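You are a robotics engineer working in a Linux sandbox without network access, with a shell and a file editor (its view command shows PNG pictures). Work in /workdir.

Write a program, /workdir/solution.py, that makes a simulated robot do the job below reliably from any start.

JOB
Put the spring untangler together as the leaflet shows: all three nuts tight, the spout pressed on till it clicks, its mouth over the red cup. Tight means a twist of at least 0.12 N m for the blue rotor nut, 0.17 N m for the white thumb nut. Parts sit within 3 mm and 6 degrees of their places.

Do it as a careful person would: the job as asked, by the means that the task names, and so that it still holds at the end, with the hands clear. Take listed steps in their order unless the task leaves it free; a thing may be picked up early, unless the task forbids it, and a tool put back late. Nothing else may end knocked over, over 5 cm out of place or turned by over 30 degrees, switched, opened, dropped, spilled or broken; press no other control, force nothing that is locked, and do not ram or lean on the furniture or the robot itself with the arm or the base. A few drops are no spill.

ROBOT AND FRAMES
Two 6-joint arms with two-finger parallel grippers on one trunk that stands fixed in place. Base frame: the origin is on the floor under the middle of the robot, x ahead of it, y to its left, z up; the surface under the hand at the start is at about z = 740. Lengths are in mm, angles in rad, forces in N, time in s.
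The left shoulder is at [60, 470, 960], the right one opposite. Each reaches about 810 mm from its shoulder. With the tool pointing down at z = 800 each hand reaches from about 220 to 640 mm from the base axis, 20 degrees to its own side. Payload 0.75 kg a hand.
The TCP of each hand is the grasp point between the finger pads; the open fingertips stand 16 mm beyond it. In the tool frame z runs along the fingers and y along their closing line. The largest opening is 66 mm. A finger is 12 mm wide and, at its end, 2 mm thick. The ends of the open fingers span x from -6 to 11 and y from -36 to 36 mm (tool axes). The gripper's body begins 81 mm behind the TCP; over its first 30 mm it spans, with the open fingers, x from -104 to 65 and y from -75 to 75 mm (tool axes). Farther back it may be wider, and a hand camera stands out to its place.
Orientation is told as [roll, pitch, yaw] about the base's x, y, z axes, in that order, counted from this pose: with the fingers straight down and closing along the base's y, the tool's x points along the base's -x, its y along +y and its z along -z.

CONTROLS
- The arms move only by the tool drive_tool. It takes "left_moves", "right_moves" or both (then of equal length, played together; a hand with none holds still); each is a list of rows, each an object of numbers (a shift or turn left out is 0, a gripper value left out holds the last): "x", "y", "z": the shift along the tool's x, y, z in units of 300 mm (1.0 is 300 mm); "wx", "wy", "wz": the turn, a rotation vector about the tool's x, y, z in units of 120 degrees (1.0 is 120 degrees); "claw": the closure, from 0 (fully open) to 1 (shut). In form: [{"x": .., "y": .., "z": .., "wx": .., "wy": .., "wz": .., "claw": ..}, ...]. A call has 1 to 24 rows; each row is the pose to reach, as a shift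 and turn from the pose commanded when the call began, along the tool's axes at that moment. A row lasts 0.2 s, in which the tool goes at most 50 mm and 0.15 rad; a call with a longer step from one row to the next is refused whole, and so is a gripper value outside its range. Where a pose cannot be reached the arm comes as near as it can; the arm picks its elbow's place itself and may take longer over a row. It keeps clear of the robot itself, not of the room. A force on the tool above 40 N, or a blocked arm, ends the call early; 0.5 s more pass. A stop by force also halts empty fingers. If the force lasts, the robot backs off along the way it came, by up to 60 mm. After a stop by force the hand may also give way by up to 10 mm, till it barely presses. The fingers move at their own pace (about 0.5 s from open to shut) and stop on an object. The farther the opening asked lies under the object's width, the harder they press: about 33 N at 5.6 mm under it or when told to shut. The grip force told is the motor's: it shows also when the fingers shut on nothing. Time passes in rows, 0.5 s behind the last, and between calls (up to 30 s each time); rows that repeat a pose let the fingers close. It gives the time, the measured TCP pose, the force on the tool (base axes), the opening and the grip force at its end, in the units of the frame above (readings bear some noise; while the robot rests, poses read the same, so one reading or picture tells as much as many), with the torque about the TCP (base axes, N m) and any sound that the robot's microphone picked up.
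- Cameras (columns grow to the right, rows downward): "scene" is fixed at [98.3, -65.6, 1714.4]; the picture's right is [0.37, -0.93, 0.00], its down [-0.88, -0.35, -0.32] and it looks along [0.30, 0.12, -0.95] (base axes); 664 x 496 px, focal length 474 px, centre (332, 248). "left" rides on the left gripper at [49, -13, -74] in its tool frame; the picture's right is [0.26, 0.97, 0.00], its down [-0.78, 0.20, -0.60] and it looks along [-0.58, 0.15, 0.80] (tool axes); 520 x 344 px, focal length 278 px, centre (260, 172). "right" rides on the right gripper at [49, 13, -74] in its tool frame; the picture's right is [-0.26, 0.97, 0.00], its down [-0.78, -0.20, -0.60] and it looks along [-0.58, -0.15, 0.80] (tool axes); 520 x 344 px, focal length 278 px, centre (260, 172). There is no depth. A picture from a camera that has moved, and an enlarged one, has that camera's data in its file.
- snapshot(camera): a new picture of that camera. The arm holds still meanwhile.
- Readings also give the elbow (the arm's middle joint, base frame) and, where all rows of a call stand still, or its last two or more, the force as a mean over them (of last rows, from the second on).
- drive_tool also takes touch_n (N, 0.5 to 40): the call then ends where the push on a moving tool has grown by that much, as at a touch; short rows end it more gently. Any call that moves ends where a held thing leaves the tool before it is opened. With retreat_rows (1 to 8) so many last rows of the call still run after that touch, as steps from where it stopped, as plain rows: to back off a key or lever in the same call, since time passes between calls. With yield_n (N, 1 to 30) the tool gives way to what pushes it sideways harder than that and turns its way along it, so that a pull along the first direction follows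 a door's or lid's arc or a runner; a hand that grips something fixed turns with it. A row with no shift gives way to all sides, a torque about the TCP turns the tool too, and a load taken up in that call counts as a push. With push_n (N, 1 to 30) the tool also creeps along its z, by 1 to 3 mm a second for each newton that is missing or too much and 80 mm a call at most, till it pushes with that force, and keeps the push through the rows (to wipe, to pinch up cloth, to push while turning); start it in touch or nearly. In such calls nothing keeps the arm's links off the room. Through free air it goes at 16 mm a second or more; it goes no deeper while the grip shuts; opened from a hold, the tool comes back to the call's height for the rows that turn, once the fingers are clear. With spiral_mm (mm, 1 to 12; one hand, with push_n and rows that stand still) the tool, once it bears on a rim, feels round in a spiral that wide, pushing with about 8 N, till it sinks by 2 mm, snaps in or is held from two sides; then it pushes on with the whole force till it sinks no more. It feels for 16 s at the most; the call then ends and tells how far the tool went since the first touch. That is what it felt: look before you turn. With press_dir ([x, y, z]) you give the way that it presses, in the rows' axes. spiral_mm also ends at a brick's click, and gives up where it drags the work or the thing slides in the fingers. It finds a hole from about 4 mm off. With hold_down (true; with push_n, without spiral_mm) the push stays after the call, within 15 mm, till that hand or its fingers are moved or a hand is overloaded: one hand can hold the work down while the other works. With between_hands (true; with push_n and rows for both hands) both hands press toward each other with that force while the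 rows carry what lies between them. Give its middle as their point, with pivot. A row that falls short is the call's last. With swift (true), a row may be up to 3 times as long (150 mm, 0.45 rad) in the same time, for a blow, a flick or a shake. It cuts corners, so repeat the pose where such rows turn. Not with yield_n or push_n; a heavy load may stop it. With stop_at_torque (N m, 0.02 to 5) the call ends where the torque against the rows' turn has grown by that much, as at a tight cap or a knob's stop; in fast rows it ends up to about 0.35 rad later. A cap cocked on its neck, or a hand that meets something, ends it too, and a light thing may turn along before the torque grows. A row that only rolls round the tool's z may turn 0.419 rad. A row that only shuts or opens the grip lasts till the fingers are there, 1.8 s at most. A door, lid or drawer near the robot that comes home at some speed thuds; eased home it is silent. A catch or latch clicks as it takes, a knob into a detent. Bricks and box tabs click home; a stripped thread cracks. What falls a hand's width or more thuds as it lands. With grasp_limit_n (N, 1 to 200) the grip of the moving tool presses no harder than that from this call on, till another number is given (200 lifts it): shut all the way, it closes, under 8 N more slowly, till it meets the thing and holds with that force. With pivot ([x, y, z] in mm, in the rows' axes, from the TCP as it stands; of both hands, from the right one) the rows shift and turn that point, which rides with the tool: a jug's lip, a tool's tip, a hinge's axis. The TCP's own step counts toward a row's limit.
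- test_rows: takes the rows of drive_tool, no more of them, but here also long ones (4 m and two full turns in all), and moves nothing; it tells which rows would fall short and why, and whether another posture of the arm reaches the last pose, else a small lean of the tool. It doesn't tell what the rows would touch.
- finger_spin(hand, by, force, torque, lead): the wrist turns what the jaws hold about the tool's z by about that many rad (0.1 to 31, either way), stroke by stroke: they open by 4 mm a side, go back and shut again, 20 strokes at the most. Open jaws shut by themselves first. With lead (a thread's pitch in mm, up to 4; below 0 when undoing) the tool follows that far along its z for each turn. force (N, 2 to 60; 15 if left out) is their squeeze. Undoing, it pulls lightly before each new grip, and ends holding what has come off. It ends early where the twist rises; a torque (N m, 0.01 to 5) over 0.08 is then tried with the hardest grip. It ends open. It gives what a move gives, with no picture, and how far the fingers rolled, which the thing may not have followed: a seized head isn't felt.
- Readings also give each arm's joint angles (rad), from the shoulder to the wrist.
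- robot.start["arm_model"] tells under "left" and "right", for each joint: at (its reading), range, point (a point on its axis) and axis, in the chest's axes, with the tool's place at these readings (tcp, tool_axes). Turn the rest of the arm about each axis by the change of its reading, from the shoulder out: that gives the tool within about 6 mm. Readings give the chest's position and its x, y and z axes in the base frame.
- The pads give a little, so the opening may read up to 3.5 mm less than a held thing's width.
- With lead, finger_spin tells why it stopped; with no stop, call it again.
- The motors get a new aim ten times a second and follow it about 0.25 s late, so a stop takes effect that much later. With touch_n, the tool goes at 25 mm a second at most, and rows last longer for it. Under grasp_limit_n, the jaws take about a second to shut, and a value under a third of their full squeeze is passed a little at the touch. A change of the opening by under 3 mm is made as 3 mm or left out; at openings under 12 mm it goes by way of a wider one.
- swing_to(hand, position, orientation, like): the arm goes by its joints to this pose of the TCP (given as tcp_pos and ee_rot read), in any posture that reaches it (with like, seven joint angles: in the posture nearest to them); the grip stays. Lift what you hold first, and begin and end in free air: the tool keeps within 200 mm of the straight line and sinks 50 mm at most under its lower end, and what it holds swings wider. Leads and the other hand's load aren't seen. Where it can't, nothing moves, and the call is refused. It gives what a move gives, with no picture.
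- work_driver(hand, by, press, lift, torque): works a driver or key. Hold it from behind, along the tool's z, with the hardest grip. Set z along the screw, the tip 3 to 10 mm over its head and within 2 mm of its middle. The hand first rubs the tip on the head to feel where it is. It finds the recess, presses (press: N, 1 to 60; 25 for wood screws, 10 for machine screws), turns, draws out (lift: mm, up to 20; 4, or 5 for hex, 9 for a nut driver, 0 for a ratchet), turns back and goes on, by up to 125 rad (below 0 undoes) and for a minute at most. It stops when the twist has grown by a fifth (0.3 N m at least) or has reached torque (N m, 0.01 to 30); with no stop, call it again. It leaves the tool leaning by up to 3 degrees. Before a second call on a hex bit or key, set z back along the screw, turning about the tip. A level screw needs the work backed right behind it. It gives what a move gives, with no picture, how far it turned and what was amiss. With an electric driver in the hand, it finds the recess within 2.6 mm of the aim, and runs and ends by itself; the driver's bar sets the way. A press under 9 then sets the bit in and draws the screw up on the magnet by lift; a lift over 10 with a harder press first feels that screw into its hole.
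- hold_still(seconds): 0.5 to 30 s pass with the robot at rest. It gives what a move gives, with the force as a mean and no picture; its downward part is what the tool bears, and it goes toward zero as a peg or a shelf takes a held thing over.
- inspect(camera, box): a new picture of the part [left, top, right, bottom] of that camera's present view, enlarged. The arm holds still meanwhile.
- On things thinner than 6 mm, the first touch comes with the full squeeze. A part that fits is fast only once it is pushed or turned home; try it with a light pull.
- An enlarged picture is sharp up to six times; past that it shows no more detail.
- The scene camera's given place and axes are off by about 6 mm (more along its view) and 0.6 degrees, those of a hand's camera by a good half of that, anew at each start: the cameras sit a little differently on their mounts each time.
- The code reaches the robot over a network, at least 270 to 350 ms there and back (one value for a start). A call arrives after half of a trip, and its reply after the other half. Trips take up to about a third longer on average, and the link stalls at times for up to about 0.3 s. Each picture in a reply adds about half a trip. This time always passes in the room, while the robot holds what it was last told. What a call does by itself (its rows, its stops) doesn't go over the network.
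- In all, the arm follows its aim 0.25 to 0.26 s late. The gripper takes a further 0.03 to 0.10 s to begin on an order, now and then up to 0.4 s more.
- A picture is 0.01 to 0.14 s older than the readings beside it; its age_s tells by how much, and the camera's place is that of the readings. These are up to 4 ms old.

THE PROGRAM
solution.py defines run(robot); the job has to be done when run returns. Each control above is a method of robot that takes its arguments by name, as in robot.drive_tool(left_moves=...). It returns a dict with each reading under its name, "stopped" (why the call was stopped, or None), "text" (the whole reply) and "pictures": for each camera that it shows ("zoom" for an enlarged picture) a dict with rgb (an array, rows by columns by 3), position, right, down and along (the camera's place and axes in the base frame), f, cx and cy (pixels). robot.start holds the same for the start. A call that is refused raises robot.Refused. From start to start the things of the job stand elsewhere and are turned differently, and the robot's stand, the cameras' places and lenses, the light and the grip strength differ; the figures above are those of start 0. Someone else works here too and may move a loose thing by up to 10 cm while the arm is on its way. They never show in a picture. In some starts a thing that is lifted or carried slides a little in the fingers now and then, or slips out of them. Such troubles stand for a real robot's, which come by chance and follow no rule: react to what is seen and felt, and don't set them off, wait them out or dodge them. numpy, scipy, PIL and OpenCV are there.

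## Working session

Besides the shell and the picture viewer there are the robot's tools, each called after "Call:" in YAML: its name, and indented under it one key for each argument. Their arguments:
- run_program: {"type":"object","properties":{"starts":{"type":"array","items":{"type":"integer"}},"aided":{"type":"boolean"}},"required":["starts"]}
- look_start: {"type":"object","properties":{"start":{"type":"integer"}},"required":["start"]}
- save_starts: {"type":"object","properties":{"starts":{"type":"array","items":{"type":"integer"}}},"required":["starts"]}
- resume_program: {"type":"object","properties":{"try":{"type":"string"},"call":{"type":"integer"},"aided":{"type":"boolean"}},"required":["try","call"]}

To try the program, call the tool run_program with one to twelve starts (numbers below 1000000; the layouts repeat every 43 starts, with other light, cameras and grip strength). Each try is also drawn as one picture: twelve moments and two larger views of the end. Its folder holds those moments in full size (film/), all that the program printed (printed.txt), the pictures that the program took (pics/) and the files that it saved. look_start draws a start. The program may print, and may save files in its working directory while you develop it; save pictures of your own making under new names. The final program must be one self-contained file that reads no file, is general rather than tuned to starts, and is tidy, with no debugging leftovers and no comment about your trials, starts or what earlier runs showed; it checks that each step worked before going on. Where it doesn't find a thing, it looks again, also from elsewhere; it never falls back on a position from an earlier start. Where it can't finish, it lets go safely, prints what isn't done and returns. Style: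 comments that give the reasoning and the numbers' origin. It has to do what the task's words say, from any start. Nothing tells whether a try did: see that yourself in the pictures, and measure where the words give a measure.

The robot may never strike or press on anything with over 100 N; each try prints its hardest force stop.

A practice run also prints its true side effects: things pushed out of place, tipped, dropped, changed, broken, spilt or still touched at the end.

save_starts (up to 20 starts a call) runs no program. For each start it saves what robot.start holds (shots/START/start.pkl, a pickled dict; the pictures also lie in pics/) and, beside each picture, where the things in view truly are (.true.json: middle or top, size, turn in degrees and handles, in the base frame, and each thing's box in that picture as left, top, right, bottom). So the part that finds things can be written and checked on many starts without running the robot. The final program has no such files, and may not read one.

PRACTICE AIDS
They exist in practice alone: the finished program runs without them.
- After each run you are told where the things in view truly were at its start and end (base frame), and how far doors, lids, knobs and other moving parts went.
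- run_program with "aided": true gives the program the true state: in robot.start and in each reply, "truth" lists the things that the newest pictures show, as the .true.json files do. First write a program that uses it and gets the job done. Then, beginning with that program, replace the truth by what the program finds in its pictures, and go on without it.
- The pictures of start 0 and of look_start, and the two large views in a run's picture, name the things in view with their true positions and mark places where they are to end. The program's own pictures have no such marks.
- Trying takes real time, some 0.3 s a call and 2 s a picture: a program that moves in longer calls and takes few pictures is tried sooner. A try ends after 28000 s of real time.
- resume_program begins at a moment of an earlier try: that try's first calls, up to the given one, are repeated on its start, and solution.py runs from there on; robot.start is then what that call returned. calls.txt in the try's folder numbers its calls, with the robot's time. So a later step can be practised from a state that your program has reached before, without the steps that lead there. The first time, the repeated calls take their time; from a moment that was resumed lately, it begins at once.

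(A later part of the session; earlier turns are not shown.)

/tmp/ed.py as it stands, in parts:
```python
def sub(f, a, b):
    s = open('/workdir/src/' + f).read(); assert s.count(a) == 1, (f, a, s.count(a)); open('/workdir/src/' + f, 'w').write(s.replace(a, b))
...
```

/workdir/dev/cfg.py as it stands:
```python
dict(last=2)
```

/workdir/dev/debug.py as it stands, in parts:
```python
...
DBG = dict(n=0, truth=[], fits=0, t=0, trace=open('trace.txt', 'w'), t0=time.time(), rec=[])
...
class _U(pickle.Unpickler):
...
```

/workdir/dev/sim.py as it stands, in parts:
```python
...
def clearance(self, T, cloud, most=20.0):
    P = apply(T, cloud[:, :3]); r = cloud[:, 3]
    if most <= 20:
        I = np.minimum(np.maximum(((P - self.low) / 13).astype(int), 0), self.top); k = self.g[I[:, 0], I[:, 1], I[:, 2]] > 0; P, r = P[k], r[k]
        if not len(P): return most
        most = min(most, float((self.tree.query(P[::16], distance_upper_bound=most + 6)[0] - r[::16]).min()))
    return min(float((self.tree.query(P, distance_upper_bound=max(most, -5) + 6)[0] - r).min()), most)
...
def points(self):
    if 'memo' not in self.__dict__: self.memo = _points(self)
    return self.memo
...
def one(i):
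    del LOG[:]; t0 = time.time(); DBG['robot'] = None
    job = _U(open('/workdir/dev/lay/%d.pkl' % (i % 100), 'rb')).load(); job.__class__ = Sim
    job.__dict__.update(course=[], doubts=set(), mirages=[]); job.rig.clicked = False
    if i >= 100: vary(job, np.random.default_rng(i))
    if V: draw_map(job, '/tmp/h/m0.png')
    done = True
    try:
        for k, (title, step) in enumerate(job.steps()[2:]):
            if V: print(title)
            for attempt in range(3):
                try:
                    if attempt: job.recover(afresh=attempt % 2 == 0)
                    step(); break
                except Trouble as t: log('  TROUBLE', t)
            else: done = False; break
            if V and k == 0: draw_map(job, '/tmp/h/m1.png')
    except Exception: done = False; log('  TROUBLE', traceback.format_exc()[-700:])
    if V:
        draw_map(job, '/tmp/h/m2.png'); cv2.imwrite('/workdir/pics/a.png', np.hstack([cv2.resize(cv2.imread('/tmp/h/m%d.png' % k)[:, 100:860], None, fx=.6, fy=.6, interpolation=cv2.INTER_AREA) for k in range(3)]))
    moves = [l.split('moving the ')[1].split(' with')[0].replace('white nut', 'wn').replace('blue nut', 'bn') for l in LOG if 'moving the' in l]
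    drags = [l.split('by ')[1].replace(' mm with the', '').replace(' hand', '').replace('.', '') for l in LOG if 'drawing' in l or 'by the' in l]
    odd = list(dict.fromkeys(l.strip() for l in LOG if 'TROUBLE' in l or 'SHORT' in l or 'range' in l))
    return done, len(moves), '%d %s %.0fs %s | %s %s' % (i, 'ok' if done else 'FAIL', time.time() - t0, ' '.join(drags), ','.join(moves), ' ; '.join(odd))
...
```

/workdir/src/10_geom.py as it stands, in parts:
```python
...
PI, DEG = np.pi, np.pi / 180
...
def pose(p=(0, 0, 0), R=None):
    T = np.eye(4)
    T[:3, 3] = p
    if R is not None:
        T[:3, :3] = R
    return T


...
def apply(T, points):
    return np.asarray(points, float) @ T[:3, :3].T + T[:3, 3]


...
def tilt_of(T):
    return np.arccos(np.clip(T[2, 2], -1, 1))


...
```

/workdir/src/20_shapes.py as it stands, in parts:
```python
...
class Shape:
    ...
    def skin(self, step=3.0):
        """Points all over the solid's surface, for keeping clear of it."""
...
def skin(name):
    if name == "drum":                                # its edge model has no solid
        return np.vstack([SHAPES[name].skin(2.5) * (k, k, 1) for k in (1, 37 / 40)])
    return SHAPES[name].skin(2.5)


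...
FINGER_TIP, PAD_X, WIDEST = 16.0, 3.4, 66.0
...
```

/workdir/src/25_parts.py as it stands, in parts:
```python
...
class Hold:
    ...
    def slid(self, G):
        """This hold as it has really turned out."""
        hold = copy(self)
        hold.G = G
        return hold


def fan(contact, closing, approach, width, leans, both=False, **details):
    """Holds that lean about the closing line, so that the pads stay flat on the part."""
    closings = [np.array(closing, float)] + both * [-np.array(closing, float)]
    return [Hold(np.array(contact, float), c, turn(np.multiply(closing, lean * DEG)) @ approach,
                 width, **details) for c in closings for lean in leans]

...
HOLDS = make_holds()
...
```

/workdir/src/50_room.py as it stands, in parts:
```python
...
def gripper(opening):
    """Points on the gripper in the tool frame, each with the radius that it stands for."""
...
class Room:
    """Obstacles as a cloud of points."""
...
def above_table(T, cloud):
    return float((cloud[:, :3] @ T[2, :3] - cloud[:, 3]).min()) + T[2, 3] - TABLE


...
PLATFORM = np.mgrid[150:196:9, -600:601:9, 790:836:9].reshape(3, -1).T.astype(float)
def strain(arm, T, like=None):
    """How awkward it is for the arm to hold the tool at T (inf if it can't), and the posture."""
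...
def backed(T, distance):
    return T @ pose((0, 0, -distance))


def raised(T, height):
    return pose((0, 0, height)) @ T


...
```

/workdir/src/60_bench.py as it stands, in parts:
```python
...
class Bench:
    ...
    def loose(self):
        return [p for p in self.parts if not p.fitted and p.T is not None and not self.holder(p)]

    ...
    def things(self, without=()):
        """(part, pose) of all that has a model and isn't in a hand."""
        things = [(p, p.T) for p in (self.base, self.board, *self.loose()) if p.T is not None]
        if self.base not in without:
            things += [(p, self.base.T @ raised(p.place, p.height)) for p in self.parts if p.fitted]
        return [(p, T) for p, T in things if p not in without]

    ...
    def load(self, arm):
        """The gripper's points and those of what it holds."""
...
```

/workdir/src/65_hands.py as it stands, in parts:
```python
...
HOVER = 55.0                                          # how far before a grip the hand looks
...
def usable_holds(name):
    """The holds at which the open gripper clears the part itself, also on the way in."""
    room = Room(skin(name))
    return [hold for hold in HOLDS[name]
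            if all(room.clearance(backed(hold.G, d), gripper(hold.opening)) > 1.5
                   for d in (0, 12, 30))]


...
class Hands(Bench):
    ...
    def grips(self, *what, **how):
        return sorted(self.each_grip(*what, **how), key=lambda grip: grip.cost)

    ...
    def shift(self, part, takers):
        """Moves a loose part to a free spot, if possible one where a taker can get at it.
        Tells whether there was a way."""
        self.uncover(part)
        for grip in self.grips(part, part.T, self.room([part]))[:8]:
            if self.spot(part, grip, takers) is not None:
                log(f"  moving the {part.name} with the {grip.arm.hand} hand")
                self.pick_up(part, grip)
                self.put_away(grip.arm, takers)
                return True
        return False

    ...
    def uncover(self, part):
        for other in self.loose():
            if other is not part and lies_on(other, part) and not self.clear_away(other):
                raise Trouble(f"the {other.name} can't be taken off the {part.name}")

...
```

```bash
cd /workdir && cat src/40_arm.py src/50_room.py
```

```text
# ---------------------------------------------------------------------------------------- arms

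# What is off about an arm: six joint zeros, the shoulder's pose and the camera's pose on the hand.
ERROR_SIZE = np.r_[np.array([0.7, 0.7, 0.7, 2, 2, 2]) * DEG, [2] * 3, [0.2 * DEG] * 3,
                   [4] * 3, [0.3 * DEG] * 3]
# How far a joint stays behind its aim after a short step, and how widely it lands round that.
STICKING = np.array([0.0025, 0.016, 0.005, 0.002, 0.003, 0.003])
SCATTER = np.array([0.0016, 0.0035, 0.004, 0.0016, 0.0035, 0.0025])
STIFFNESS = np.array([43, 265, 227, 10, 37, 10.4])    # of the joints, in N m to the radian
JOINT_SETS = np.array(list(product((False, True), repeat=6))[1:])


def sag(q):
    """The shoulder and the elbow hang below their aim in proportion to the hand's lever."""
    fore = FOREARM * np.sin(q[1] + q[2]) + 90 * np.sin(q[1] + q[2] + q[4] * np.cos(q[3]))
    return np.array([0, 0.011 * (fore + UPPER_ARM * np.sin(q[1] + CRANK)), 0.008 * fore, 0, 0, 0]) / 300


class Arm:
    """One arm. Poses are true ones, by the calibration; `q` and `aim` are in the motors' terms."""

    def __init__(self, rig, hand):
        self.rig, self.hand = rig, hand
        self.errors = np.zeros(18)
        self.biases = [np.zeros(6)]                   # of the pose reading against the pictures'
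        self.claw, self.holding = 0.0, None           # holding: (part, its pose in the tool frame)
        self.note(rig.robot.start)
        self.aim = self.q - sag(self.q)

    def note(self, reply):
        if self.hand + "_tcp_pos" not in reply:
            return
        at, rot, angles, self.opening = (
            reply[f"{self.hand}_{key}"] for key in ("tcp_pos", "ee_rot", "joint angles", "opening"))
        self.force, self.torque = (np.array(reply[self.hand + k]) for k in ("_contact_force", "_ft_torque"))  #DEV
        self.read = pose(at, Rotation.from_euler("xyz", rot).as_matrix() @ DOWN)
        # The pose reading is finer than the joint readings, which only pick the branch.
        angles, bias = np.delete(angles, 2), np.mean(self.biases, axis=0)
        q = backward(self.hand, pose(at + bias[:3], turn(bias[3:]) @ self.read[:3, :3]), angles)
        self.q = angles if q is None or abs(q - angles).max() > 0.02 else q

    def joints_in(self, picture):
        return backward(self.hand, picture.told @ inv(camera_mount(self.hand)), self.q)

    def stand(self):
        at = pose(SHOULDER[self.hand])
        return at @ nudge(self.errors[6:12]) @ inv(at)

    def mount(self):
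        return camera_mount(self.hand) @ nudge(self.errors[12:])

    def tool(self, q=None):
        return self.stand() @ forward(self.hand, (self.q if q is None else q) + self.errors[:6])

    def joints(self, T, like=None):
        """The joint readings at which the tool is truly at T, or None if that is out of range."""
        q = backward(self.hand, inv(self.stand()) @ T, like)
        if q is None:
            return None
        q = q - self.errors[:6]
        return q if (q > JOINT_LOW + 0.04).all() and (q < JOINT_HIGH - 0.04).all() else None

    def play(self, aims, claw=None, **options):
        """Sends joint aims as rows, 24 to a call. Returns the last reply."""
        self.claw = self.claw if claw is None else float(claw)
        for first in range(0, len(aims), 24):
            chunk, origin = aims[first:first + 24], forward(self.hand, self.aim)
            rows = [gap(origin, forward(self.hand, q)) / ([300] * 3 + [120 * DEG] * 3) for q in chunk]
            rows = [dict(zip(("x", "y", "z", "wx", "wy", "wz"), row.tolist())) for row in rows]
            if claw is not None:
                rows = [dict(row, claw=self.claw) for row in rows]
            reply = self.rig.call("drive_tool", **{self.hand + "_moves": rows}, **options)
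            self.aim = chunk[-1]
            if reply["stopped"]:
                self.forget_aim()
                break
        return reply

    def forget_aim(self):
        """After the robot has chosen an aim itself, all that is known is that it lies near."""
        self.aim = self.q - sag(self.q)

    def relax(self):
        """Takes the aim back to where the arm is, so that it stops pushing."""
        self.ease_to(self.q - sag(self.q))

    def bound_aim(self):
        """In free air no joint rests farther from its aim than its friction allows."""
        rest, room = self.q - sag(self.q), STICKING + 2.5 * SCATTER
        self.aim = np.clip(self.aim, rest - room, rest + room)

    def follow(self, path, speed=35.0, **options):
        """Runs through joint postures at about `speed` mm a row, easing in and out."""
        path = np.array([self.q, *path])
        poses = [forward(self.hand, q) for q in path]
        steps = np.array([gap(a, b) for a, b in zip(poses, poses[1:])])
        rows = np.maximum(np.linalg.norm(steps[:, :3], axis=1) / speed,
                          np.linalg.norm(steps[:, 3:], axis=1) / min(0.11, speed / 250))
        rows = np.r_[0, np.cumsum(rows + 1e-6)]
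        ease = np.minimum(np.arange(1, int(rows[-1]) + 4), 3.0)
        ease = np.cumsum(np.minimum(ease, ease[::-1]))
        path = np.array([np.interp(ease / ease[-1] * rows[-1], rows, joint) for joint in path.T]).T
        # Each joint's aim leads it by its friction, in the direction in which it is going.
        aims, lead = [], self.aim - self.q + sag(self.q)
        for before, q in zip([self.q, *path], path):
            going = np.minimum(abs(q - before) / 0.002, 1)
            lead = lead + going * (0.8 * STICKING * np.sign(q - before) - lead)
            aims.append(q - sag(q) + lead)
        return self.play(aims, **options)

    def straight(self, A, B, like):
        """Joint postures that take the tool along a straight line; None if one is out of range."""
        x, path = gap(A, B), []
        for t in np.linspace(0, 1, int(max(norm(x[:3]) / 15, norm(x[3:]) / 0.1)) + 2)[1:]:
            like = self.joints(A @ nudge(t * x), like)
            if like is None:
                return None
            path.append(like)
        return path

    def slide(self, T, speed=15.0, **options):
        path = self.straight(self.tool(), T, self.q)
        if path is None:
            raise Trouble(f"the {self.hand} arm can't reach along that line")
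        return self.follow(path, speed, **options)

    def home_in(self, T, point=(0, 0, 0), across=0.6, height=1.5, degrees=0.8, tries=25):
        """Trims until `point` of the tool is within these tolerances of where T has it.

        Every joint that moves lands at random within its SCATTER, so each try moves only the
        set of joints that promises the least error, and the others stay stuck where they are.
        """
        scale = 1 / np.array([across, across, height] + [degrees * DEG] * 3)
        lead = np.outer((-1, 1), STICKING)
        for _ in range(tries):
            now = self.tool()
            miss = scale * np.r_[apply(T, point) - apply(now, point),
                                 turn_of(T[:3, :3] @ now[:3, :3].T)]
            if max(norm(miss[:2]), abs(miss[2]), norm(miss[3:])) < 1:
                return True
            J = jacobian(self.hand, self.q + self.errors[:6])
            J[:3] += np.cross(J[3:].T, now[:3, :3] @ point).T
            J *= scale[:, None]
            plans = []
            for moved in JOINT_SETS:
                step = np.zeros(6)
                step[moved] = np.linalg.lstsq(J[:, moved], miss, rcond=None)[0]
                plans.append((norm(miss - J @ step) ** 2 + 0.6 * norm(J * SCATTER * moved) ** 2,
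                              step))
            step = min(plans, key=lambda plan: plan[0])[1]
            before, way, joints = self.q, (step > 0).astype(int), np.arange(6)
            aim = np.where(step != 0, before + step - sag(before) + lead[way, joints], self.aim)
            count = int(abs(step).max() / 0.02) + 1
            if self.play(list(np.linspace(self.aim, aim, count + 1)[1:]))["stopped"]:
                return False
            short = np.where(step != 0, before + step - self.q, 0)
            lead[way, joints] += 0.6 * short
            lead = np.clip(lead, -STICKING - 5 * SCATTER, STICKING + 5 * SCATTER)
        return False

    def dip(self, depth):
        """Lowers the tool by the shoulder alone, which keeps it best on its line, until it has
        sunk by `depth` or bears on something with about 3 N. Tells whether it got down."""
        lever, goal = -jacobian(self.hand, self.q)[2, 1], self.tool()[2, 3] - depth
        aim, stalls = self.aim.copy(), 0
        aim[1] = max(aim[1], (self.q - sag(self.q) + 0.6 * STICKING)[1])
        while self.tool()[2, 3] > goal and stalls < 3:
            before, aim = self.tool()[2, 3], aim + [0, 2.5 / lever, 0, 0, 0, 0]
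            if self.play([(self.aim + aim) / 2, aim])["stopped"]:
                return False
            stalls = stalls + 1 if before - self.tool()[2, 3] < 0.9 else 0
        return stalls < 3

    def pushing(self, force):
        """The aim at which the tool, held where it is by something, pushes with this force."""
        torque = force @ jacobian(self.hand, self.q)[:3] / 1000
        return self.q - sag(self.q) + torque / STIFFNESS + STICKING * np.clip(torque, -1, 1)

    def ease_to(self, aim, **options):
        count = int(abs(aim - self.aim).max() / 0.012) + 1
        return self.play(list(np.linspace(self.aim, aim, count + 1)[1:]), **options)

    def open_to(self, opening, **options):
        return self.play([self.aim] * 2, claw=np.clip(1 - opening / WIDEST, 0, 1), **options)

    def roll_to(self, angle, opening=None, step=0.4, **options):
        """Turns the last joint alone, by `step` a row, after the fingers have had their time."""
        aims = list(np.linspace(self.aim, np.r_[self.aim[:5], angle],
                                int(abs(angle - self.aim[5]) / step) + 2)[1:])
        if opening is None:
            return self.play(aims, **options)
        return self.play([self.aim] * 3 + aims, claw=1 - opening / WIDEST, **options)


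class Rig:
    """The robot with its cameras, and their calibration."""

    def __init__(self, robot):
        self.robot = robot
        self.arms = {hand: Arm(self, hand) for hand in HANDS}
        self.scene_error, self.clicked = np.zeros(6), False
        # Until it has seen the table, a camera is taken to have no cast.
        self.greens = {camera: np.array([-0.24, -0.17, 4.5]) for camera in ("scene", *HANDS)}
        self.lenses = {}
        for camera, data in robot.start["pictures"].items():
            self.lenses[camera] = self.develop(camera, data)

    def call(self, name, **arguments):
        try:
            reply = getattr(self.robot, name)(**arguments)
        except self.robot.Refused as refusal:
            raise Trouble(f"{name} was refused: {refusal}") from None
        for arm in self.arms.values():
            arm.note(reply)
        heard = reply["text"].partition("heard:")[2].partition("\n")[0]
        self.clicked |= "click" in heard or "snap" in heard
        return reply

    def develop(self, camera, data):
        # Each picture has its own exposure, so the table in it is the better measure of its light.
        green, share = table_colour(data["rgb"])
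        if share > 0.1:
            self.greens[camera] = green
        green = self.greens[camera]
        picture = Picture(data, green, camera)
        if camera in self.arms:
            arm = self.arms[camera]
            picture.q, picture.opening = arm.joints_in(picture), round(arm.opening, 1)
            told = picture.told @ inv(camera_mount(camera))
            arm.biases.append(np.r_[told[:3, 3] - arm.read[:3, 3],
                                    turn_of(told[:3, :3] @ arm.read[:3, :3].T)])
        self.place(picture)
        return picture

    def place(self, picture):
        """Gives a picture its camera's calibrated pose."""
        if picture.camera in self.arms:
            arm = self.arms[picture.camera]
            picture.pose = arm.tool(picture.q) @ arm.mount()
            picture.blinds = [(fingers_shape(picture.opening), inv(arm.mount()))]
        else:
            picture.pose = picture.told @ nudge(self.scene_error)

    def snapshot(self, camera):
        return self.develop(camera, self.call("snapshot", camera=camera)["pictures"][camera])

    def camera_pose(self, camera):
        arm = self.arms.get(camera)
        return arm.tool() @ arm.mount() if arm else self.lenses[camera].told @ nudge(self.scene_error)

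    def close_up(self, camera, points, margin):
        """An enlarged picture of these points and `margin` mm round them; None if out of view."""
        lens = self.lenses[camera]
        seen = apply(inv(self.camera_pose(camera)), np.reshape(points, (-1, 3)))
        uv = lens.pixels(seen[seen[:, 2] > 20])
        if not lens.inside(uv).any():
            return None
        room = margin * lens.f / np.median(seen[:, 2].clip(20))
        low, high = np.maximum(uv.min(0) - room, 0), np.minimum(uv.max(0) + room, lens.size)
        half = lens.size / 2 * np.clip(((high - low) / lens.size).max(), 1 / 6, 1)
        if half[0] > 0.45 * lens.size[0]:
            return self.snapshot(camera)
        middle = np.clip((low + high) / 2, half, lens.size - half)
        box = [int(v) for v in (*(middle - half), *(middle + half))]
        return self.develop(camera, self.call("inspect", camera=camera, box=box)["pictures"]["zoom"])

    def calibrate(self, base_views, finger_views, base):
        """Fits the errors of both arms and of the scene camera, and the base's pose, to views of
        the base and of the fingers. A view is (picture, pose in its camera's frame, information).
        """
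        size = np.r_[ERROR_SIZE, ERROR_SIZE, [5, 5, 8], [0.6 * DEG] * 3,
                     [30, 30, 0.5], np.array([0.15, 0.15, 10]) * DEG]
        # No view counts as better than the arm's own model is: 0.2 mm and 0.08 degrees.
        roots = [np.linalg.cholesky(np.linalg.inv(np.linalg.inv(information + 1e-6 * np.eye(6))
                                                  + spread(0.2, 0.08))).T
                 for *_, information in base_views + finger_views]

        def misses(x):
            errors = x * size
            self.arms["left"].errors, self.arms["right"].errors = errors[:18], errors[18:36]
            self.scene_error, B = errors[36:42], base @ nudge(errors[42:])
            for picture, *_ in base_views:
                self.place(picture)
            gaps = [gap(picture.pose @ seen, B) for picture, seen, _ in base_views]
            gaps += [gap(self.arms[picture.camera].mount() @ seen, np.eye(4))
                     for picture, seen, _ in finger_views]
            gaps = np.array([root @ g for root, g in zip(roots, gaps)])
            return gaps, np.linalg.norm(gaps, axis=1, keepdims=True)

        x, trust = np.zeros(48), 1.0
        for _ in range(3):                            # a view that disagrees loses its say
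            x = least_squares(lambda x: np.r_[(misses(x)[0] * trust).ravel(), x], x, method="lm",
                              ftol=1e-3).x
            trust = 1 / np.hypot(1, misses(x)[1] / 5)
        return base @ nudge((x * size)[42:]), misses(x)[1].ravel()


# ------------------------------------------------------------------------------- keeping clear

@lru_cache(maxsize=None)
def gripper(opening):
    """Points on the gripper in the tool frame, each with the radius that it stands for."""
    fingers, hand = fingers_shape(opening), hand_shape().skin(13)
    near, far = fingers.skin(3), fingers.skin(7)
    fingers = np.vstack([near[near[:, 2] > -6], far[far[:, 2] <= -6]])
    return np.vstack([np.c_[fingers, np.where(fingers[:, 2] > -6, 0, 1.5)],
                      np.c_[hand, np.full(len(hand), 6.0)]])


class Room:
    """Obstacles as a cloud of points."""

    def __init__(self, *clouds):
        self.tree = cKDTree(np.vstack([[(0, 0, -1000)], *clouds]), balanced_tree=False)

    def clearance(self, T, cloud, most=20.0):
        d = self.tree.query(apply(T, cloud[:, :3]), distance_upper_bound=most + 6)[0]
        return min(float((d - cloud[:, 3]).min()), most)


def above_table(T, cloud):
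    return float((cloud[:, :3] @ T[2, :3] - cloud[:, 3]).min()) + T[2, 3] - TABLE


class Clutter:
    """Whatever has no model, as a height map. A spot is free once any camera has seen the green
    table through it, and a thing reaches up only as far as such free spots let it."""
    CELL, LEVELS = 5.0, np.arange(2.0, 270, 8)

    def __init__(self):
        self.xy = np.stack(np.mgrid[150:760:self.CELL, -600:520:self.CELL], -1)
        self.levels = np.full(self.xy.shape[:2], len(self.LEVELS))
        self.paper = np.zeros(self.levels.shape, bool)

    def carve(self, picture):
        def shows(mask, xy, z):
            seen = apply(inv(picture.pose), np.c_[xy, np.full(len(xy), TABLE + z)])
            uv = picture.pixels(seen)
            ok = (seen[:, 2] > 20) & picture.inside(uv, 0)
            ok[ok] = mask[tuple(uv[ok].round().astype(int).T[::-1])]
            return ok
        green = ndimage.binary_erosion(picture.colour("green") > 0.6)
        for k, z in enumerate(self.LEVELS):
            cells = self.levels > k
            self.levels[cells] = np.where(shows(green, self.xy[cells], z), k, self.levels[cells])
        pale = shows(picture.colour("white") > 0.5, self.xy.reshape(-1, 2), 0)
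        self.paper |= pale.reshape(self.paper.shape)

    def explain(self, points, margin=9.0):
        """Takes out the cells under a thing that has a model."""
        hull = ConvexHull(points[:, :2]).equations
        self.levels[(self.xy @ hull[:, :2].T + hull[:, 2] < margin).all(-1)] = 0

    def depth(self, free):
        return ndimage.distance_transform_edt(~free) * self.CELL

    def cells(self, points):
        """Indices into the map."""
        ij = ((points[..., :2] - self.xy[0, 0]) / self.CELL).round().astype(int)
        return tuple(np.moveaxis(ij.clip(0, np.array(self.levels.shape) - 1), -1, 0))

    def space(self, points):
        """A map of how far each spot is from these points and from the table's edge."""
        taken = np.zeros((2, *self.levels.shape), bool)
        taken[0][self.cells(points)] = taken[1][self.cells(points[points[:, 2] > TABLE + 60])] = True
        # The gripper needs more room beside tall things. Cells that were never seen to be free
        # are mostly shadows of things that have a model, so those count for less.
        return np.min([self.depth(taken[0]), self.depth(taken[1]) - 12,
                       self.depth(self.levels > 0) + 10], axis=0)

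    def points(self):
        free = self.levels == 0
        hull = ConvexHull(self.xy[free]).equations
        on_table = (self.xy @ hull[:, :2].T + hull[:, 2] < 0).all(-1)
        # The leaflets are the wide pale things; they are tents, 265 high with sides of slope 3.
        leaflet = ndimage.binary_opening(self.paper & ~free & (free.sum(0) > 10), np.ones((22, 22)))
        leaflet = ndimage.binary_dilation(leaflet, iterations=3)
        depth = self.depth(free)
        limit = np.where(leaflet, 10 + 3 * depth, np.minimum(30 + 6 * depth, 130) * on_table)
        height = np.minimum(np.r_[0, self.LEVELS + 4][self.levels], limit)
        height *= ndimage.binary_opening(~free, np.ones((2, 2)))      # single cells are grain
        lowest = ndimage.minimum_filter(height, 3)
        out = [np.c_[self.xy[height > 0], TABLE + height[height > 0]]]
        for z in self.LEVELS:
            side = (lowest <= z) & (z < height)
            out.append(np.c_[self.xy[side], np.full(side.sum(), TABLE + z)])
        return np.vstack(out)


# The front edge of the robot's own platform, which stands 90 mm above the table.
PLATFORM = np.mgrid[150:196:9, -600:601:9, 790:836:9].reshape(3, -1).T.astype(float)


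def strain(arm, T, like=None):
    """How awkward it is for the arm to hold the tool at T (inf if it can't), and the posture."""
    q = arm.joints(T, like)
    if q is None or q[4] < 0.25 or abs(q[3]) > 1.45 or abs(q[5]) > 2.9:
        return np.inf, None
    # Near full stretch the arm's friction is felt many times over along its reach.
    stretch = norm(T[:3, 3] - HAND * T[:3, 2] - SHOULDER[arm.hand])
    if stretch > 597:
        return np.inf, None
    lean = np.arccos(np.clip(-T[2, 2], -1, 1))
    return ((max(stretch - 500, 0) / 45) ** 2 + (lean / 0.55) ** 2 + q[3] ** 2
            + (q[5] / 3.5) ** 2), q


def backed(T, distance):
    return T @ pose((0, 0, -distance))


def raised(T, height):
    return pose((0, 0, height)) @ T


def route(arm, goal, room, cloud):
    """Joint postures to `goal` by the lowest way that keeps 20 mm clear, or less near its ends;
    and by how much the best way falls short of that."""
    def lifted(q, height):
        T = arm.tool(q)
        if T[2, 3] >= height:
            return []
        inward = np.r_[unit((SHOULDER[arm.hand] - T[:3, 3])[:2]), 0]
        path = []
        for z in np.linspace(T[2, 3], height, int((height - T[2, 3]) / 50) + 2)[1:]:
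            for pull in range(0, 200, 10):            # high up, the arm doesn't reach as far out
                up = pose(pull * inward + (z - T[2, 3]) * UP) @ T
                if norm(up[:3, 3] - HAND * up[:3, 2] - SHOULDER[arm.hand]) < 598:
                    break
            q = arm.joints(up, q)
            if q is None:
                break
            path.append(q)
        return path

    def clear(q):
        T = arm.tool(q)
        return min(room.clearance(T, cloud), above_table(T, cloud))
    ends = [(arm.tool(q), clear(q) - 2) for q in (arm.q, goal)]
    best = -np.inf, None
    for height in (0, 840, 890, 940, 990, 1040, 1100, 1160):
        corners = [arm.q, *lifted(arm.q, height), *lifted(goal, height)[::-1], goal]
        path = [q for a, b in zip(corners, corners[1:])
                for q in np.linspace(a, b, int(abs((b - a) * (3, 3, 2, 1, 1, 0.6)).max() / 0.1) + 2)[1:]]
        spare = 0.0
        for q in path:
            wanted = min([19] + [c + 0.2 * norm(arm.tool(q)[:3, 3] - T[:3, 3]) for T, c in ends])
            spare = min(spare, clear(q) - wanted)
            if spare < best[0]:
                break
        if spare > best[0]:
            best = spare, path
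        if spare >= 0:
            break
    return best[1], -best[0]
```

```bash
cd /workdir && cat dev/full.py dev/debug.py build.sh dev/tr.sh; export OMP_NUM_THREADS=1 OPENBLAS_NUM_THREADS=1; python3 dev/sim.py -v 0
```

```text
def check_truth(job):
    """Compares the believed poses of the loose parts with the truth."""
    ts = [t for t in DBG['truth'] if t['name'] in NAMES]
    b = [t for t in ts if NAMES[t['name']] == 'base']
    if not b or job.base.T is None: return
    E = job.base.T @ inv(true_pose(b[0])); out = []
    for p in job.loose() + [job.board] * (job.board.T is not None):
        c = [apply(E, t['centre']) for t in ts if NAMES[t['name']] == p.name]
        if c: out.append('%s %.0f/%.0f' % (p.name, min(norm(x - middle_of(p.name, p.T)) for x in c), tilt_of(p.T) / DEG))
    log('   off/tilt:', ', '.join(out))
def go_on(job, first, last=99):
    steps = job.steps(); k = first
    try:
        while k < min(len(steps), last):
            job.next_step = k; checkpoint(job); log('STEP', k, steps[k][0])
            if not job.persist(steps[k][1]): break
            if k == 1: draw_map(job, 'map.png'); check_truth(job)
            k += 1
        job.leave()
    except Exception:
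        log(traceback.format_exc()[-1500:])
    log('END at step', k, 'of', len(steps)); finish()
def run(robot):
    cfg = eval(open('/workdir/dev/cfg.py').read())
    if cfg.get('resume'):
        job = restore(robot, *cfg['resume']); go_on(job, job.next_step, cfg.get('last', 99))
    else: go_on(Job(robot), 0, cfg.get('last', 99))


# ============================================================ development only
import pickle, time, os, sys, traceback
np.set_printoptions(suppress=True, linewidth=200, precision=2)
NAMES = {'untangler base': 'base', 'orange rotor': 'rotor', 'clear drum': 'drum', 'black drum lid': 'lid', 'red catch cup': 'cup',
         'yellow funnel': 'funnel', 'blue rotor nut': 'blue nut', 'white thumb nut': 'white nut', 'grey outlet spout': 'spout', 'peg board': 'board'}
DBG = dict(n=0, truth=[], fits=0, t=0, trace=open('trace.txt', 'w'), t0=time.time(), rec=[])
def tr(*a): print('[%d]' % DBG['n'], *a, file=DBG['trace'], flush=True)
def log(*a): print('[%d t%.0f r%.0f]' % (DBG['n'], DBG['t'], time.time() - DBG['t0']), *a, flush=True); tr('#', *a)
_call = Rig.call
def call(self, name, **k):
    r = _call(self, name, **k); DBG['n'] += 1; DBG['t'] = r.get('t', DBG['t'])
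    if r.get('truth'): DBG['truth'] = r['truth']
    for h, a in self.arms.items():
        if h + '_moves' in k or k.get('hand') == h:
            T = a.tool(); tr(name[:5], h[0], len(k.get(h + '_moves', [])), T[:3, 3].round(1), 'F', a.force, 'M', a.torque, 'o', a.opening, r.get(h + '_finger_force'),
                             {x: y for x, y in k.items() if 'moves' not in x} or '', r['stopped'] or '')
    head = r['text'].split('\nt:')[0] if not r['text'].startswith('t:') else ''
    extra = [l for l in r['text'].split('\n') if not l.startswith(('t:', 'left', 'right', 'chest', 'truth', 'taken')) and 'times;' not in l and l.strip()]
    if extra and name not in ('snapshot', 'inspect'): tr('   TEXT', ' | '.join(extra)[:600])
    return r
Rig.call = call
_fit = fit
def fit(pictures, body, prior, cov, others=(), **k):
    t0 = time.time(); f = _fit(pictures, body, prior, cov, others, **k); p = pictures[0]
    name = next((n for n, s in SHAPES.items() if s is body[0][0]), 'fingers')
    if DBG.get('quiet'): return f
    g = gap(prior, f.T); DBG['fits'] += 1
    tr('   fit', name, p.camera, 'f%d' % p.f, 'e%.2f p%.2f n%d' % (f.edges, f.paint, f.count), g[:3], g[3:] / DEG, f.T[:3, 3], '%.1fs' % (time.time() - t0))
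    im = p.rgb.copy()
    for u in Sight(p, body, f.T, others).uv.round().astype(int): im[u[1], u[0]] = (255, 0, 255)
    os.makedirs('fits', exist_ok=True); cv2.imwrite('fits/%04d_%s.jpg' % (DBG['n'], name.replace(' ', '')), im[..., ::-1], [1, 92])
    if DBG.get('keep') and name not in ('fingers',):
        import copy; q = copy.copy(p); q.cache = {}; nm = {id(s): n for n, s in SHAPES.items()}
        q = dict(q.__dict__); q['blinds'] = [(nm.get(id(s), p.opening), A) for s, A in p.blinds]
        DBG['rec'].append((DBG['n'], name, q, [(nm[id(s)], A) for s, A in body], f.T, prior, cov, [(nm[id(s)], A) for s, A in others]))
    return f
def true_pose(t):
    name = NAMES[t['name']]; R = rz(t['yaw'] * DEG)
    if name == 'base': return pose(np.array([*t['centre'][:2], 740]) - R @ [34, 0, 0], R)
    return pose((*t['centre'][:2], t['foot_top_z'][0]), R)
def show_truth(job, *names):
    ts = [t for t in DBG['truth'] if t['name'] in NAMES]; b = [t for t in ts if NAMES[t['name']] == 'base']
    for t in ts:
        if NAMES[t['name']] in names and b: log('   TRUE', NAMES[t['name']], apply(inv(true_pose(b[0])), t['centre']).round(1), 'tilt', t['tilt'], 'z', np.array(t['foot_top_z']) - 740, 'yaw', t['yaw'] - b[0]['yaw'])
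def stub_survey(job):
    for arm in job.arms.values(): arm.follow(np.linspace(arm.q, arm.joints(PARKED[arm.hand]), 8)[1:])
    p = job.rig.snapshot('scene'); truth = [t for t in DBG['truth'] if t['name'] in NAMES]; job.clutter.carve(p)
    job.base.T = true_pose([t for t in truth if NAMES[t['name']] == 'base'][0]); B0 = job.base.T
    z = job.rig.close_up('scene', apply(B0, skin('base')[::50]), 20)
    f = fit([z], alone('base'), B0, seen_from(z.told, B0, 6, .6) + spread(1, 1)); job.clutter.explain(apply(B0, skin('base')))
    wide = job.calibrate([(z, inv(z.pose) @ f.T, f.information)]); job.rig.place(p); job.clutter = Clutter()
    for w in [p] + wide: job.clutter.carve(w); w.cache.clear()
    E = job.base.T @ inv(B0)
    for t in truth:
        if NAMES[t['name']] in ('base', 'spout'): continue
        part = next(q for q in job.parts + [job.board] if q.name == NAMES[t['name']] and q.T is None); part.T = levelled(part.name, E @ true_pose(t))
    for q, T in job.things(): job.clutter.explain(apply(T, skin(q.name)))
def draw_map(job, name):
    im = np.zeros((620, 1120, 3), np.uint8); P = job.room().tree.data[1:]; P = P[np.argsort(P[:, 2])]
    u, v = (520 - P[:, 1]).astype(int).clip(0, 1117), (760 - P[:, 0]).astype(int).clip(0, 617)
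    c = cv2.applyColorMap(((P[:, 2] - 740).clip(0, 255)).astype(np.uint8)[:, None], cv2.COLORMAP_TURBO)[:, 0]
    for a, b in product((0, 1, 2), repeat=2): im[v + a, u + b] = c
    cv2.imwrite(name, im)
def finish():
    if DBG['rec']: pickle.dump(DBG['rec'], open('fits.pkl', 'wb'))
class _P(pickle.Pickler):
    def persistent_id(self, o):
        if o is DBG.get('robot'): return ('robot',)
        if isinstance(o, type) and globals().get(o.__name__) is o and o.__module__ == Job.__module__: return ('g', o.__name__)
        if isinstance(o, Shape): return next((('shape', n) for n, s in SHAPES.items() if s is o), None)
        if isinstance(o, Hold): return next((('hold', n, i) for n, hs in HOLDS.items() for i, h in enumerate(hs) if h is o), None)
class _U(pickle.Unpickler):
    def persistent_load(self, k):
        return DBG['robot'] if k[0] == 'robot' else globals()[k[1]] if k[0] == 'g' else SHAPES[k[1]] if k[0] == 'shape' else HOLDS[k[1]][min(k[2], len(HOLDS[k[1]]) - 1)]
def checkpoint(job):
    DBG['robot'] = job.rig.robot
    for p in list(job.rig.lenses.values()) + list(getattr(job, 'views', [])): p.cache.clear()
    _P(open('state_%d.pkl' % DBG['n'], 'wb')).dump(job)
def restore(robot, run, n):
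    DBG['robot'] = robot; DBG['n'] = n
    return _U(open('/workdir/runs/%s/state_%d.pkl' % (run, n), 'rb')).load()
DBG['homes'] = []
_home, _play = Arm.home_in, Arm.play
def play(self, aims, *a, **k):
    q, aim = self.q.copy(), self.aim.copy(); r = _play(self, aims, *a, **k)
    if DBG.get('homing') is not None: DBG['homing'].append((q, aim, self.aim.copy(), self.q.copy()))
    return r
def home_in(self, T, *a, **k):
    DBG['homing'] = []; ok = _home(self, T, *a, **k)
    DBG['homes'].append((DBG['n'], self.hand, self.joints(T, self.q), ok, a, k, DBG['homing'])); tr('   home', ok, len(DBG['homing'])); DBG['homing'] = None
    pickle.dump(DBG['homes'], open('homes.pkl', 'wb')); return ok
Arm.play, Arm.home_in = play, home_in
DBG['moves'] = []
_follow = Arm.follow
def follow(self, path, *a, **k):
    q0, aim0 = self.q.copy(), self.aim.copy(); r = _follow(self, path, *a, **k)
    DBG['moves'].append((DBG['n'], self.hand, q0, aim0, np.array(path), self.aim.copy(), self.q.copy(), r['stopped'], sys._getframe(1).f_code.co_name, sys._getframe(3).f_code.co_name))
    pickle.dump(DBG['moves'], open('moves.pkl', 'wb')); return r
Arm.follow = follow
#!/bin/bash
# build.sh [exp file]  -> solution.py (with debug hooks when an experiment is given)
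cd /workdir; cat src/*.py > solution.py
if [ -n "$1" ]; then cat dev/debug.py "$@" >> solution.py; fi
python3 -m py_compile solution.py && wc -l solution.py
#!/bin/bash
# tr.sh run from to [every]
awk -F'[][]' -v a=$2 -v b=$3 '($2>=a && $2<=b)' /workdir/runs/$1*/trace.txt | sed "s/drive //; s/grasp_limit_n/g/; s/stop_at_torque/st/; s/the torque grew.*/TQ/; s/  */ /g; s/\[ /[/g" | grep -v TEXT | cut -c1-170 | awk -v n=${4:-1} 'NR%n==0 || n==1'
draw the base into reach
  moving the drum with the left hand
  drawing the base by [-62.  65.] mm with the left hand
  by the shaft
put the rotor on
screw the blue nut tight
  moving the blue nut with the left hand
put the drum on
put the lid on
run the first white nut down
screw the second white nut tight
  TROUBLE no hand can get at the white nut
  TROUBLE no hand can get at the white nut
  TROUBLE no hand can get at the white nut
0 FAIL 11s [-62  65] left the shaft | drum,bn TROUBLE no hand can get at the white nut
ok 0 of 1 moves 2.0
```

View /workdir/pics/a.png

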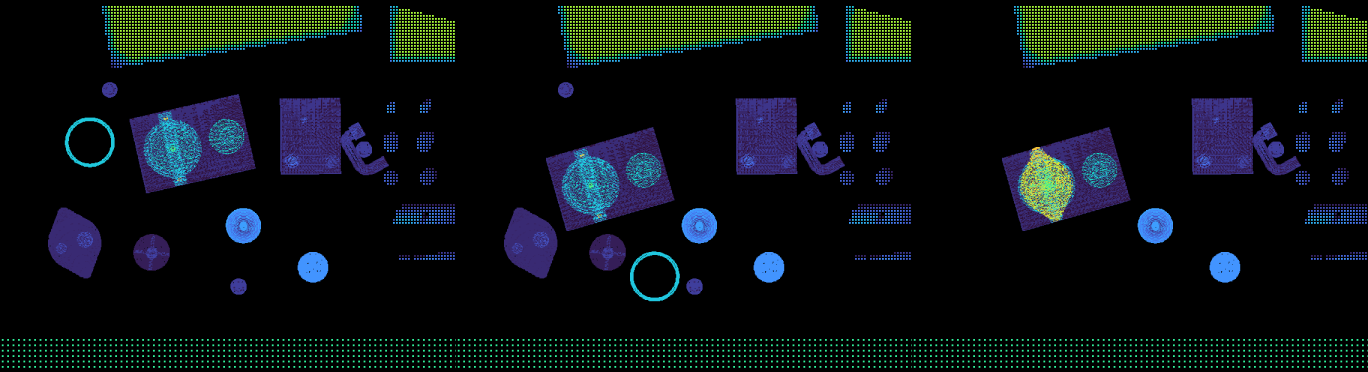

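View /workdir/start0/pics/000_scene.png

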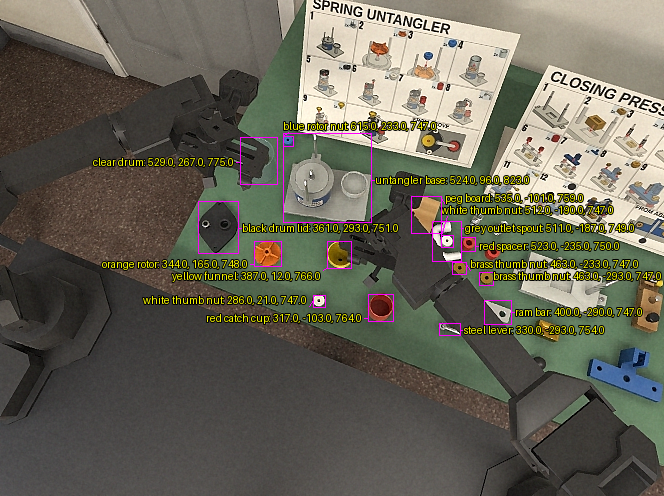

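```bash
cd /workdir && export OMP_NUM_THREADS=1 OPENBLAS_NUM_THREADS=1; cat > /tmp/d1.py <<'EOF'
import sys; sys.argv=['x']
src=open('/workdir/dev/sim.py').read().split("if __name__")[0]; exec(src)
DBG['robot']=None
job=_U(open('/workdir/dev/lay/0.pkl','rb')).load(); job.__class__=Sim; job.__dict__.update(course=[],doubts=set(),mirages=[])
for p in job.parts:
    if p.name in('spout','white nut') and p.T[1,3]<-100:
        print(p.name,p.T[:3,3],tilt_of(p.T)/DEG)
        room=job.room([p]); res=[]
        rooms={'clutter':Room(job.clutter.points()), **{q.name+str(i):Room(apply(T,skin(q.name))) for i,(q,T) in enumerate(job.things([p]))}}
        for arm,hold in product(job.arms.values(),usable_holds(p.name)):
            for S in p.same:
                tool=p.T@S@hold.G
                if tool[2,2]<-0.5 and strain(arm,tool)[0]<np.inf:
                    cl=gripper(hold.opening)
                    ways=[tool,backed(tool,20),raised(tool,20),backed(tool,HOVER),raised(tool,45)]
                    c=min(room.clearance(w,cl) for w in ways)
                    res.append((c,above_table(tool,cl),arm.hand,hold.contact,max(strain(arm,w)[0] for w in ways),tool,cl))
        res.sort(key=lambda r:-r[0])
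        for r in res[:8]:
            print(round(r[0],1),round(r[1],1),r[2],r[3],round(r[4],1),{k:round(R.clearance(r[5],r[6]),1) for k,R in rooms.items() if R.clearance(r[5],r[6])<6})
EOF
python3 /tmp/d1.py
```

```text
white nut [ 511.87 -185.61  740.  ] 8.054484469784713e-06
0.7 2.3 right [ 0.  0. 10.] 1.6 {'clutter': 5.8, 'board1': 5.9, 'spout8': 0.7}
0.6 2.9 right [ 0.  0. 10.] 0.8 {'spout8': 0.6}
0.6 2.9 right [ 0.  0. 10.] 1.3 {'spout8': 0.6}
0.6 2.9 right [ 0.  0. 10.] 0.8 {'spout8': 0.6}
0.6 4.0 right [ 0.  0. 10.] 1.1 {'clutter': 1.2, 'spout8': 0.6}
0.6 2.9 right [ 0.  0. 10.] 5.2 {'spout8': 0.6}
0.6 2.9 right [ 0.  0. 10.] 0.8 {'spout8': 0.6}
0.6 4.0 right [ 0.  0. 10.] 0.9 {'clutter': 4.3, 'spout8': 0.6}
spout [ 546.23 -180.78  752.78] 91.29704164065329
0.6 4.9 right [0. 0. 8.] 4.0 {'white nut7': 0.6}
0.6 5.0 right [0. 0. 8.] 3.3 {'clutter': 0.9, 'white nut7': 0.6}
0.5 5.6 right [0. 0. 8.] 2.2 {'white nut7': 0.5}
0.5 2.7 right [46.  0. 33.] 0.4 {'white nut7': 0.5}
0.5 3.2 right [46.  0. 33.] 3.2 {'board1': 4.8, 'white nut7': 0.5}
0.5 5.0 right [0. 0. 8.] 3.4 {'clutter': 0.9, 'white nut7': 0.5}
0.4 4.8 right [30.  0. 33.] 0.4 {'board1': 1.7, 'white nut7': 0.4}
0.4 3.7 right [46.  0. 33.] 0.1 {'white nut7': 0.4}
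```

```bash
cd /workdir && grep -n "def fingers_shape" -A32 src/20_shapes.py; grep -n "FINGER_TIP\s*[,=]\|PAD_X\s*[,=]" src/*.py | head
```

```text
355:def fingers_shape(opening):
356-    """Both fingers in the tool frame: wedges whose middle lies PAD_X off the wrist's axis."""
357-    s = Shape()
358-    for side in (1, -1):
359-        def corner(back, across, outer):
360-            half, y = ((5.0 + 0.21 * back, min(1.8 + 0.43 * back, 26)) if outer
361-                       else (4.6 + 0.35 * back, 0.095 * back))
362-            return PAD_X + across * min(half, 28), side * (opening / 2 + y), FINGER_TIP - back
363-        s.hull([corner(*c) for c in product((0, 56, 67, 92), (1, -1), (0, 1))])
364-        s.line(corner(0.1, 1, 0), corner(0.4, -1, 0), step=1.5)
365-        s.line(corner(1, 1, 1), corner(33, 1, 1), step=1.5)
366-        s.line(corner(1, -1, 0), corner(30, -1, 0), step=1.5)
367-    return s
368-
369-
370-def hand_shape():
371-    """The gripper behind the fingers: rail, camera, the block opposite it, and the wrist."""
372-    s = Shape()
373-    s.block((-25, -76, -112), (28, 76, -76))
374-    s.block((25, -28, -105), (66, 28, -67))
375-    s.block((-114, -28, -150), (-25, 28, -100))
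376-    s.block((-40, -42, -240), (40, 42, -112))
377-    return s
src/20_shapes.py:351:FINGER_TIP, PAD_X, WIDEST = 16.0, 3.4, 66.0
src/25_parts.py:8:    def __init__(self, contact, closing, approach, width, beyond=6.0, pad=PAD_X, fits=True, cost=0.0):
src/60_bench.py:215:        T, pads = arm.tool() @ H, arm.tool() @ pose((PAD_X, 0, 10))
```

```bash
cd /workdir && export OMP_NUM_THREADS=1 OPENBLAS_NUM_THREADS=1; cat > /tmp/e.py <<'EOF'
exec(open('/workdir/dev/ed.py').read())
sub('src/25_parts.py','''        hold.G = G
        return hold
''','''        hold.G = G
        return hold

    def snug(self):
        """This hold for a tight spot: the fingers open less and don't go as deep."""
        hold = self.slid(self.G @ pose((0, 0, -2)))
        hold.opening = min(self.width + 7, WIDEST)
        return hold
''')
sub('src/65_hands.py','''        self.uncover(part)
        for grip in self.grips(part, part.T, self.room([part]))[:8]:
''','''        self.uncover(part)
        room, snug = self.room([part]), [hold.snug() for hold in usable_holds(part.name)]
        for grip in (self.grips(part, part.T, room) or self.grips(part, part.T, room, snug))[:8]:
''')
EOF
cat dev/ed.py; python3 /tmp/e.py; python3 dev/sim.py 0; python3 dev/sim.py -v 102
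```

```text
def sub(f, a, b):
    s = open('/workdir/src/' + f).read(); assert s.count(a) == 1, (f, a, s.count(a)); open('/workdir/src/' + f, 'w').write(s.replace(a, b))
def between(f, a, b, new):
    s = open('/workdir/src/' + f).read(); assert s.count(a) == 1, (f, a); i = s.index(a); j = s.index(b, i + 1) if b else len(s)
    open('/workdir/src/' + f, 'w').write(s[:i] + new + s[j:])
0 FAIL 10s [-62  65] left the shaft | drum,bn TROUBLE no hand can get at the white nut
ok 0 of 1 moves 2.0
draw the base into reach
  moving the blue nut with the left hand
  moving the drum with the left hand
  moving the lid with the left hand
  drawing the base by [-62. 147.] mm with the left hand
  by the dish
put the rotor on
  TROUBLE no hand can get at the rotor
  TROUBLE no hand can get at the rotor
  TROUBLE no hand can get at the rotor
102 FAIL 6s [-62 147] left the dish | bn,drum,lid TROUBLE no hand can get at the rotor
ok 0 of 1 moves 3.0Traceback (most recent call last):
  File "/tmp/e.py", line 2, in <module>
    sub('src/25_parts.py','''        hold.G = G
    ~~~^^^^^^^^^^^^^^^^^^^^^^^^^^^^^^^^^^^^^^^^
            return hold
            ^^^^^^^^^^^
    ...<7 lines>...
            return hold
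            ^^^^^^^^^^^
    ''')
    ^^^^
  File "<string>", line 2, in sub
FileNotFoundError: [Errno 2] No such file or directory: '/workdir/src/src/25_parts.py'
```

```bash
cd /workdir && export OMP_NUM_THREADS=1 OPENBLAS_NUM_THREADS=1; sed -i "s#'src/#'#g" /tmp/e.py; python3 /tmp/e.py; python3 dev/sim.py 0; cp pics/a.png pics/b.png
```

```text
0 FAIL 12s [-62  65] left the shaft | drum,bn TROUBLE no hand can get at the white nut
ok 0 of 1 moves 2.0
```

View /workdir/pics/a.png

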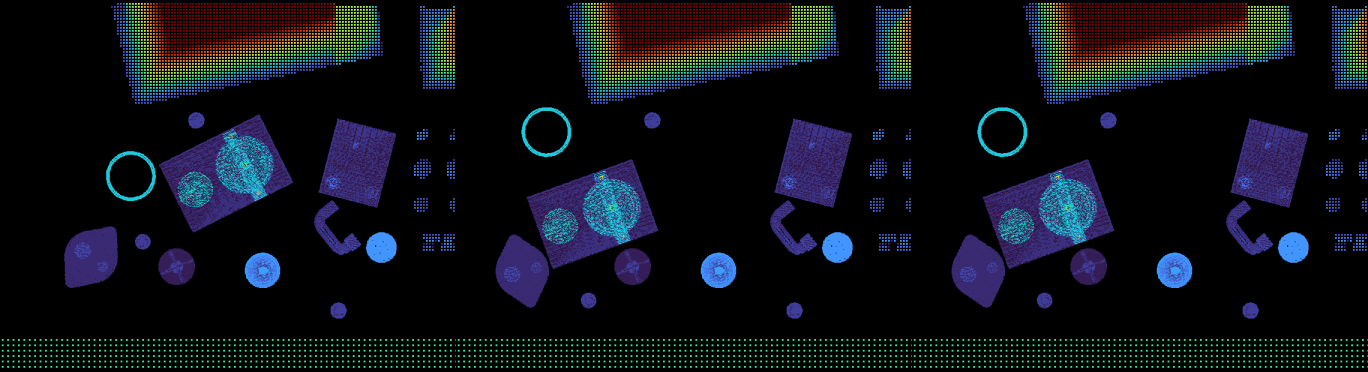

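```bash
cd /workdir && export OMP_NUM_THREADS=1 OPENBLAS_NUM_THREADS=1; cat > dev/why.py <<'EOF'
# why.py id name : runs the harness, then lists the best grips on a part and what limits them
import sys; I, NAME = int(sys.argv[1]), sys.argv[2]; sys.argv=['x']
exec(open('/workdir/dev/sim.py').read().split("if __name__")[0].replace("    done = True\n", "    done = True; globals()['JOB'] = job\n"))
print(one(I)[2]); job = JOB
for p in job.loose():
    if p.name == NAME:
        print(p.name,p.T[:3,3],tilt_of(p.T)/DEG, 'grips', len(job.grips(p,p.T,job.room([p]))))
        room=job.room([p]); res=[]
        rooms={'clutter':Room(job.clutter.points()), 'plat': Room(PLATFORM), **{q.name+str(i):Room(apply(T,skin(q.name))) for i,(q,T) in enumerate(job.things([p]))}}
        for arm,hold in product(job.arms.values(),usable_holds(p.name)+[h.snug() for h in usable_holds(p.name)]):
            for S in p.same:
                tool=p.T@S@hold.G
                if tool[2,2]<-0.5 and strain(arm,tool)[0]<np.inf:
                    cl=gripper(hold.opening)
                    ways=[tool,backed(tool,20),raised(tool,20),backed(tool,HOVER),raised(tool,45)]
                    cs=[room.clearance(w,cl) for w in ways]
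                    res.append((min(cs),above_table(tool,cl),arm.hand,hold.contact,max(strain(arm,w)[0] for w in ways),ways[np.argmin(cs)],cl,hold.opening,np.argmin(cs)))
        res.sort(key=lambda r:-r[0]); print(len(res), 'reachable; holds', len(usable_holds(p.name)), 'of', len(HOLDS[p.name]))
        for r in res[:6]:
            print(round(r[0],1),round(r[1],1),r[2],r[3],round(r[4],1),'open',r[7],'way',r[8],{k:round(R.clearance(r[5],r[6]),1) for k,R in rooms.items() if R.clearance(r[5],r[6])<6})
EOF
python3 dev/why.py 102 rotor & python3 dev/why.py 0 "white nut" > /tmp/o2; wait; cat /tmp/o2
```

```text
102 FAIL 8s [-62 147] left the dish | bn,drum,lid TROUBLE no hand can get at the rotor
rotor [316.63 126.51 740.  ] 0.0 grips 0
14 reachable; holds 2 of 7
2.5 6.5 left [20.   0.  11.5] 0.3 open 16 way 0 {'base0': 2.5}
2.5 8.5 left [20.   0.  11.5] 0.3 open 10 way 1 {'base0': 2.5}
-3.8 6.5 left [20.   0.  11.5] 0.1 open 16 way 0 {'base0': -3.8}
-3.9 8.5 left [20.   0.  11.5] 0.1 open 10 way 0 {'base0': -3.9}
-4.4 8.5 left [20.   0.  11.5] 0.7 open 10 way 0 {'base0': -4.4}
-4.7 5.4 left [20.   0.  11.5] 0.5 open 16 way 1 {'base0': -4.7}
0 FAIL 13s [-62  65] left the shaft | drum,bn TROUBLE no hand can get at the white nut
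white nut [ 511.87 -185.61  740.  ] 8.054484469784713e-06 grips 0
258 reachable; holds 20 of 20
1.1 6.0 right [ 0.  0. 10.] 0.8 open 31.4 way 0 {'spout3': 1.1}
1.0 6.0 right [ 0.  0. 10.] 1.1 open 31.4 way 0 {'clutter': 1.0, 'spout3': 1.0}
1.0 4.0 right [ 0.  0. 10.] 1.6 open 31.4 way 0 {'clutter': 4.4, 'spout3': 1.0}
0.8 6.0 right [ 0.  0. 10.] 1.3 open 31.4 way 0 {'spout3': 0.8}
0.8 4.0 right [ 0.  0. 10.] 1.8 open 31.4 way 0 {'clutter': 3.4, 'spout3': 0.8}
0.8 4.8 right [ 0.  0. 10.] 0.5 open 31.4 way 0 {'spout3': 0.8}
```

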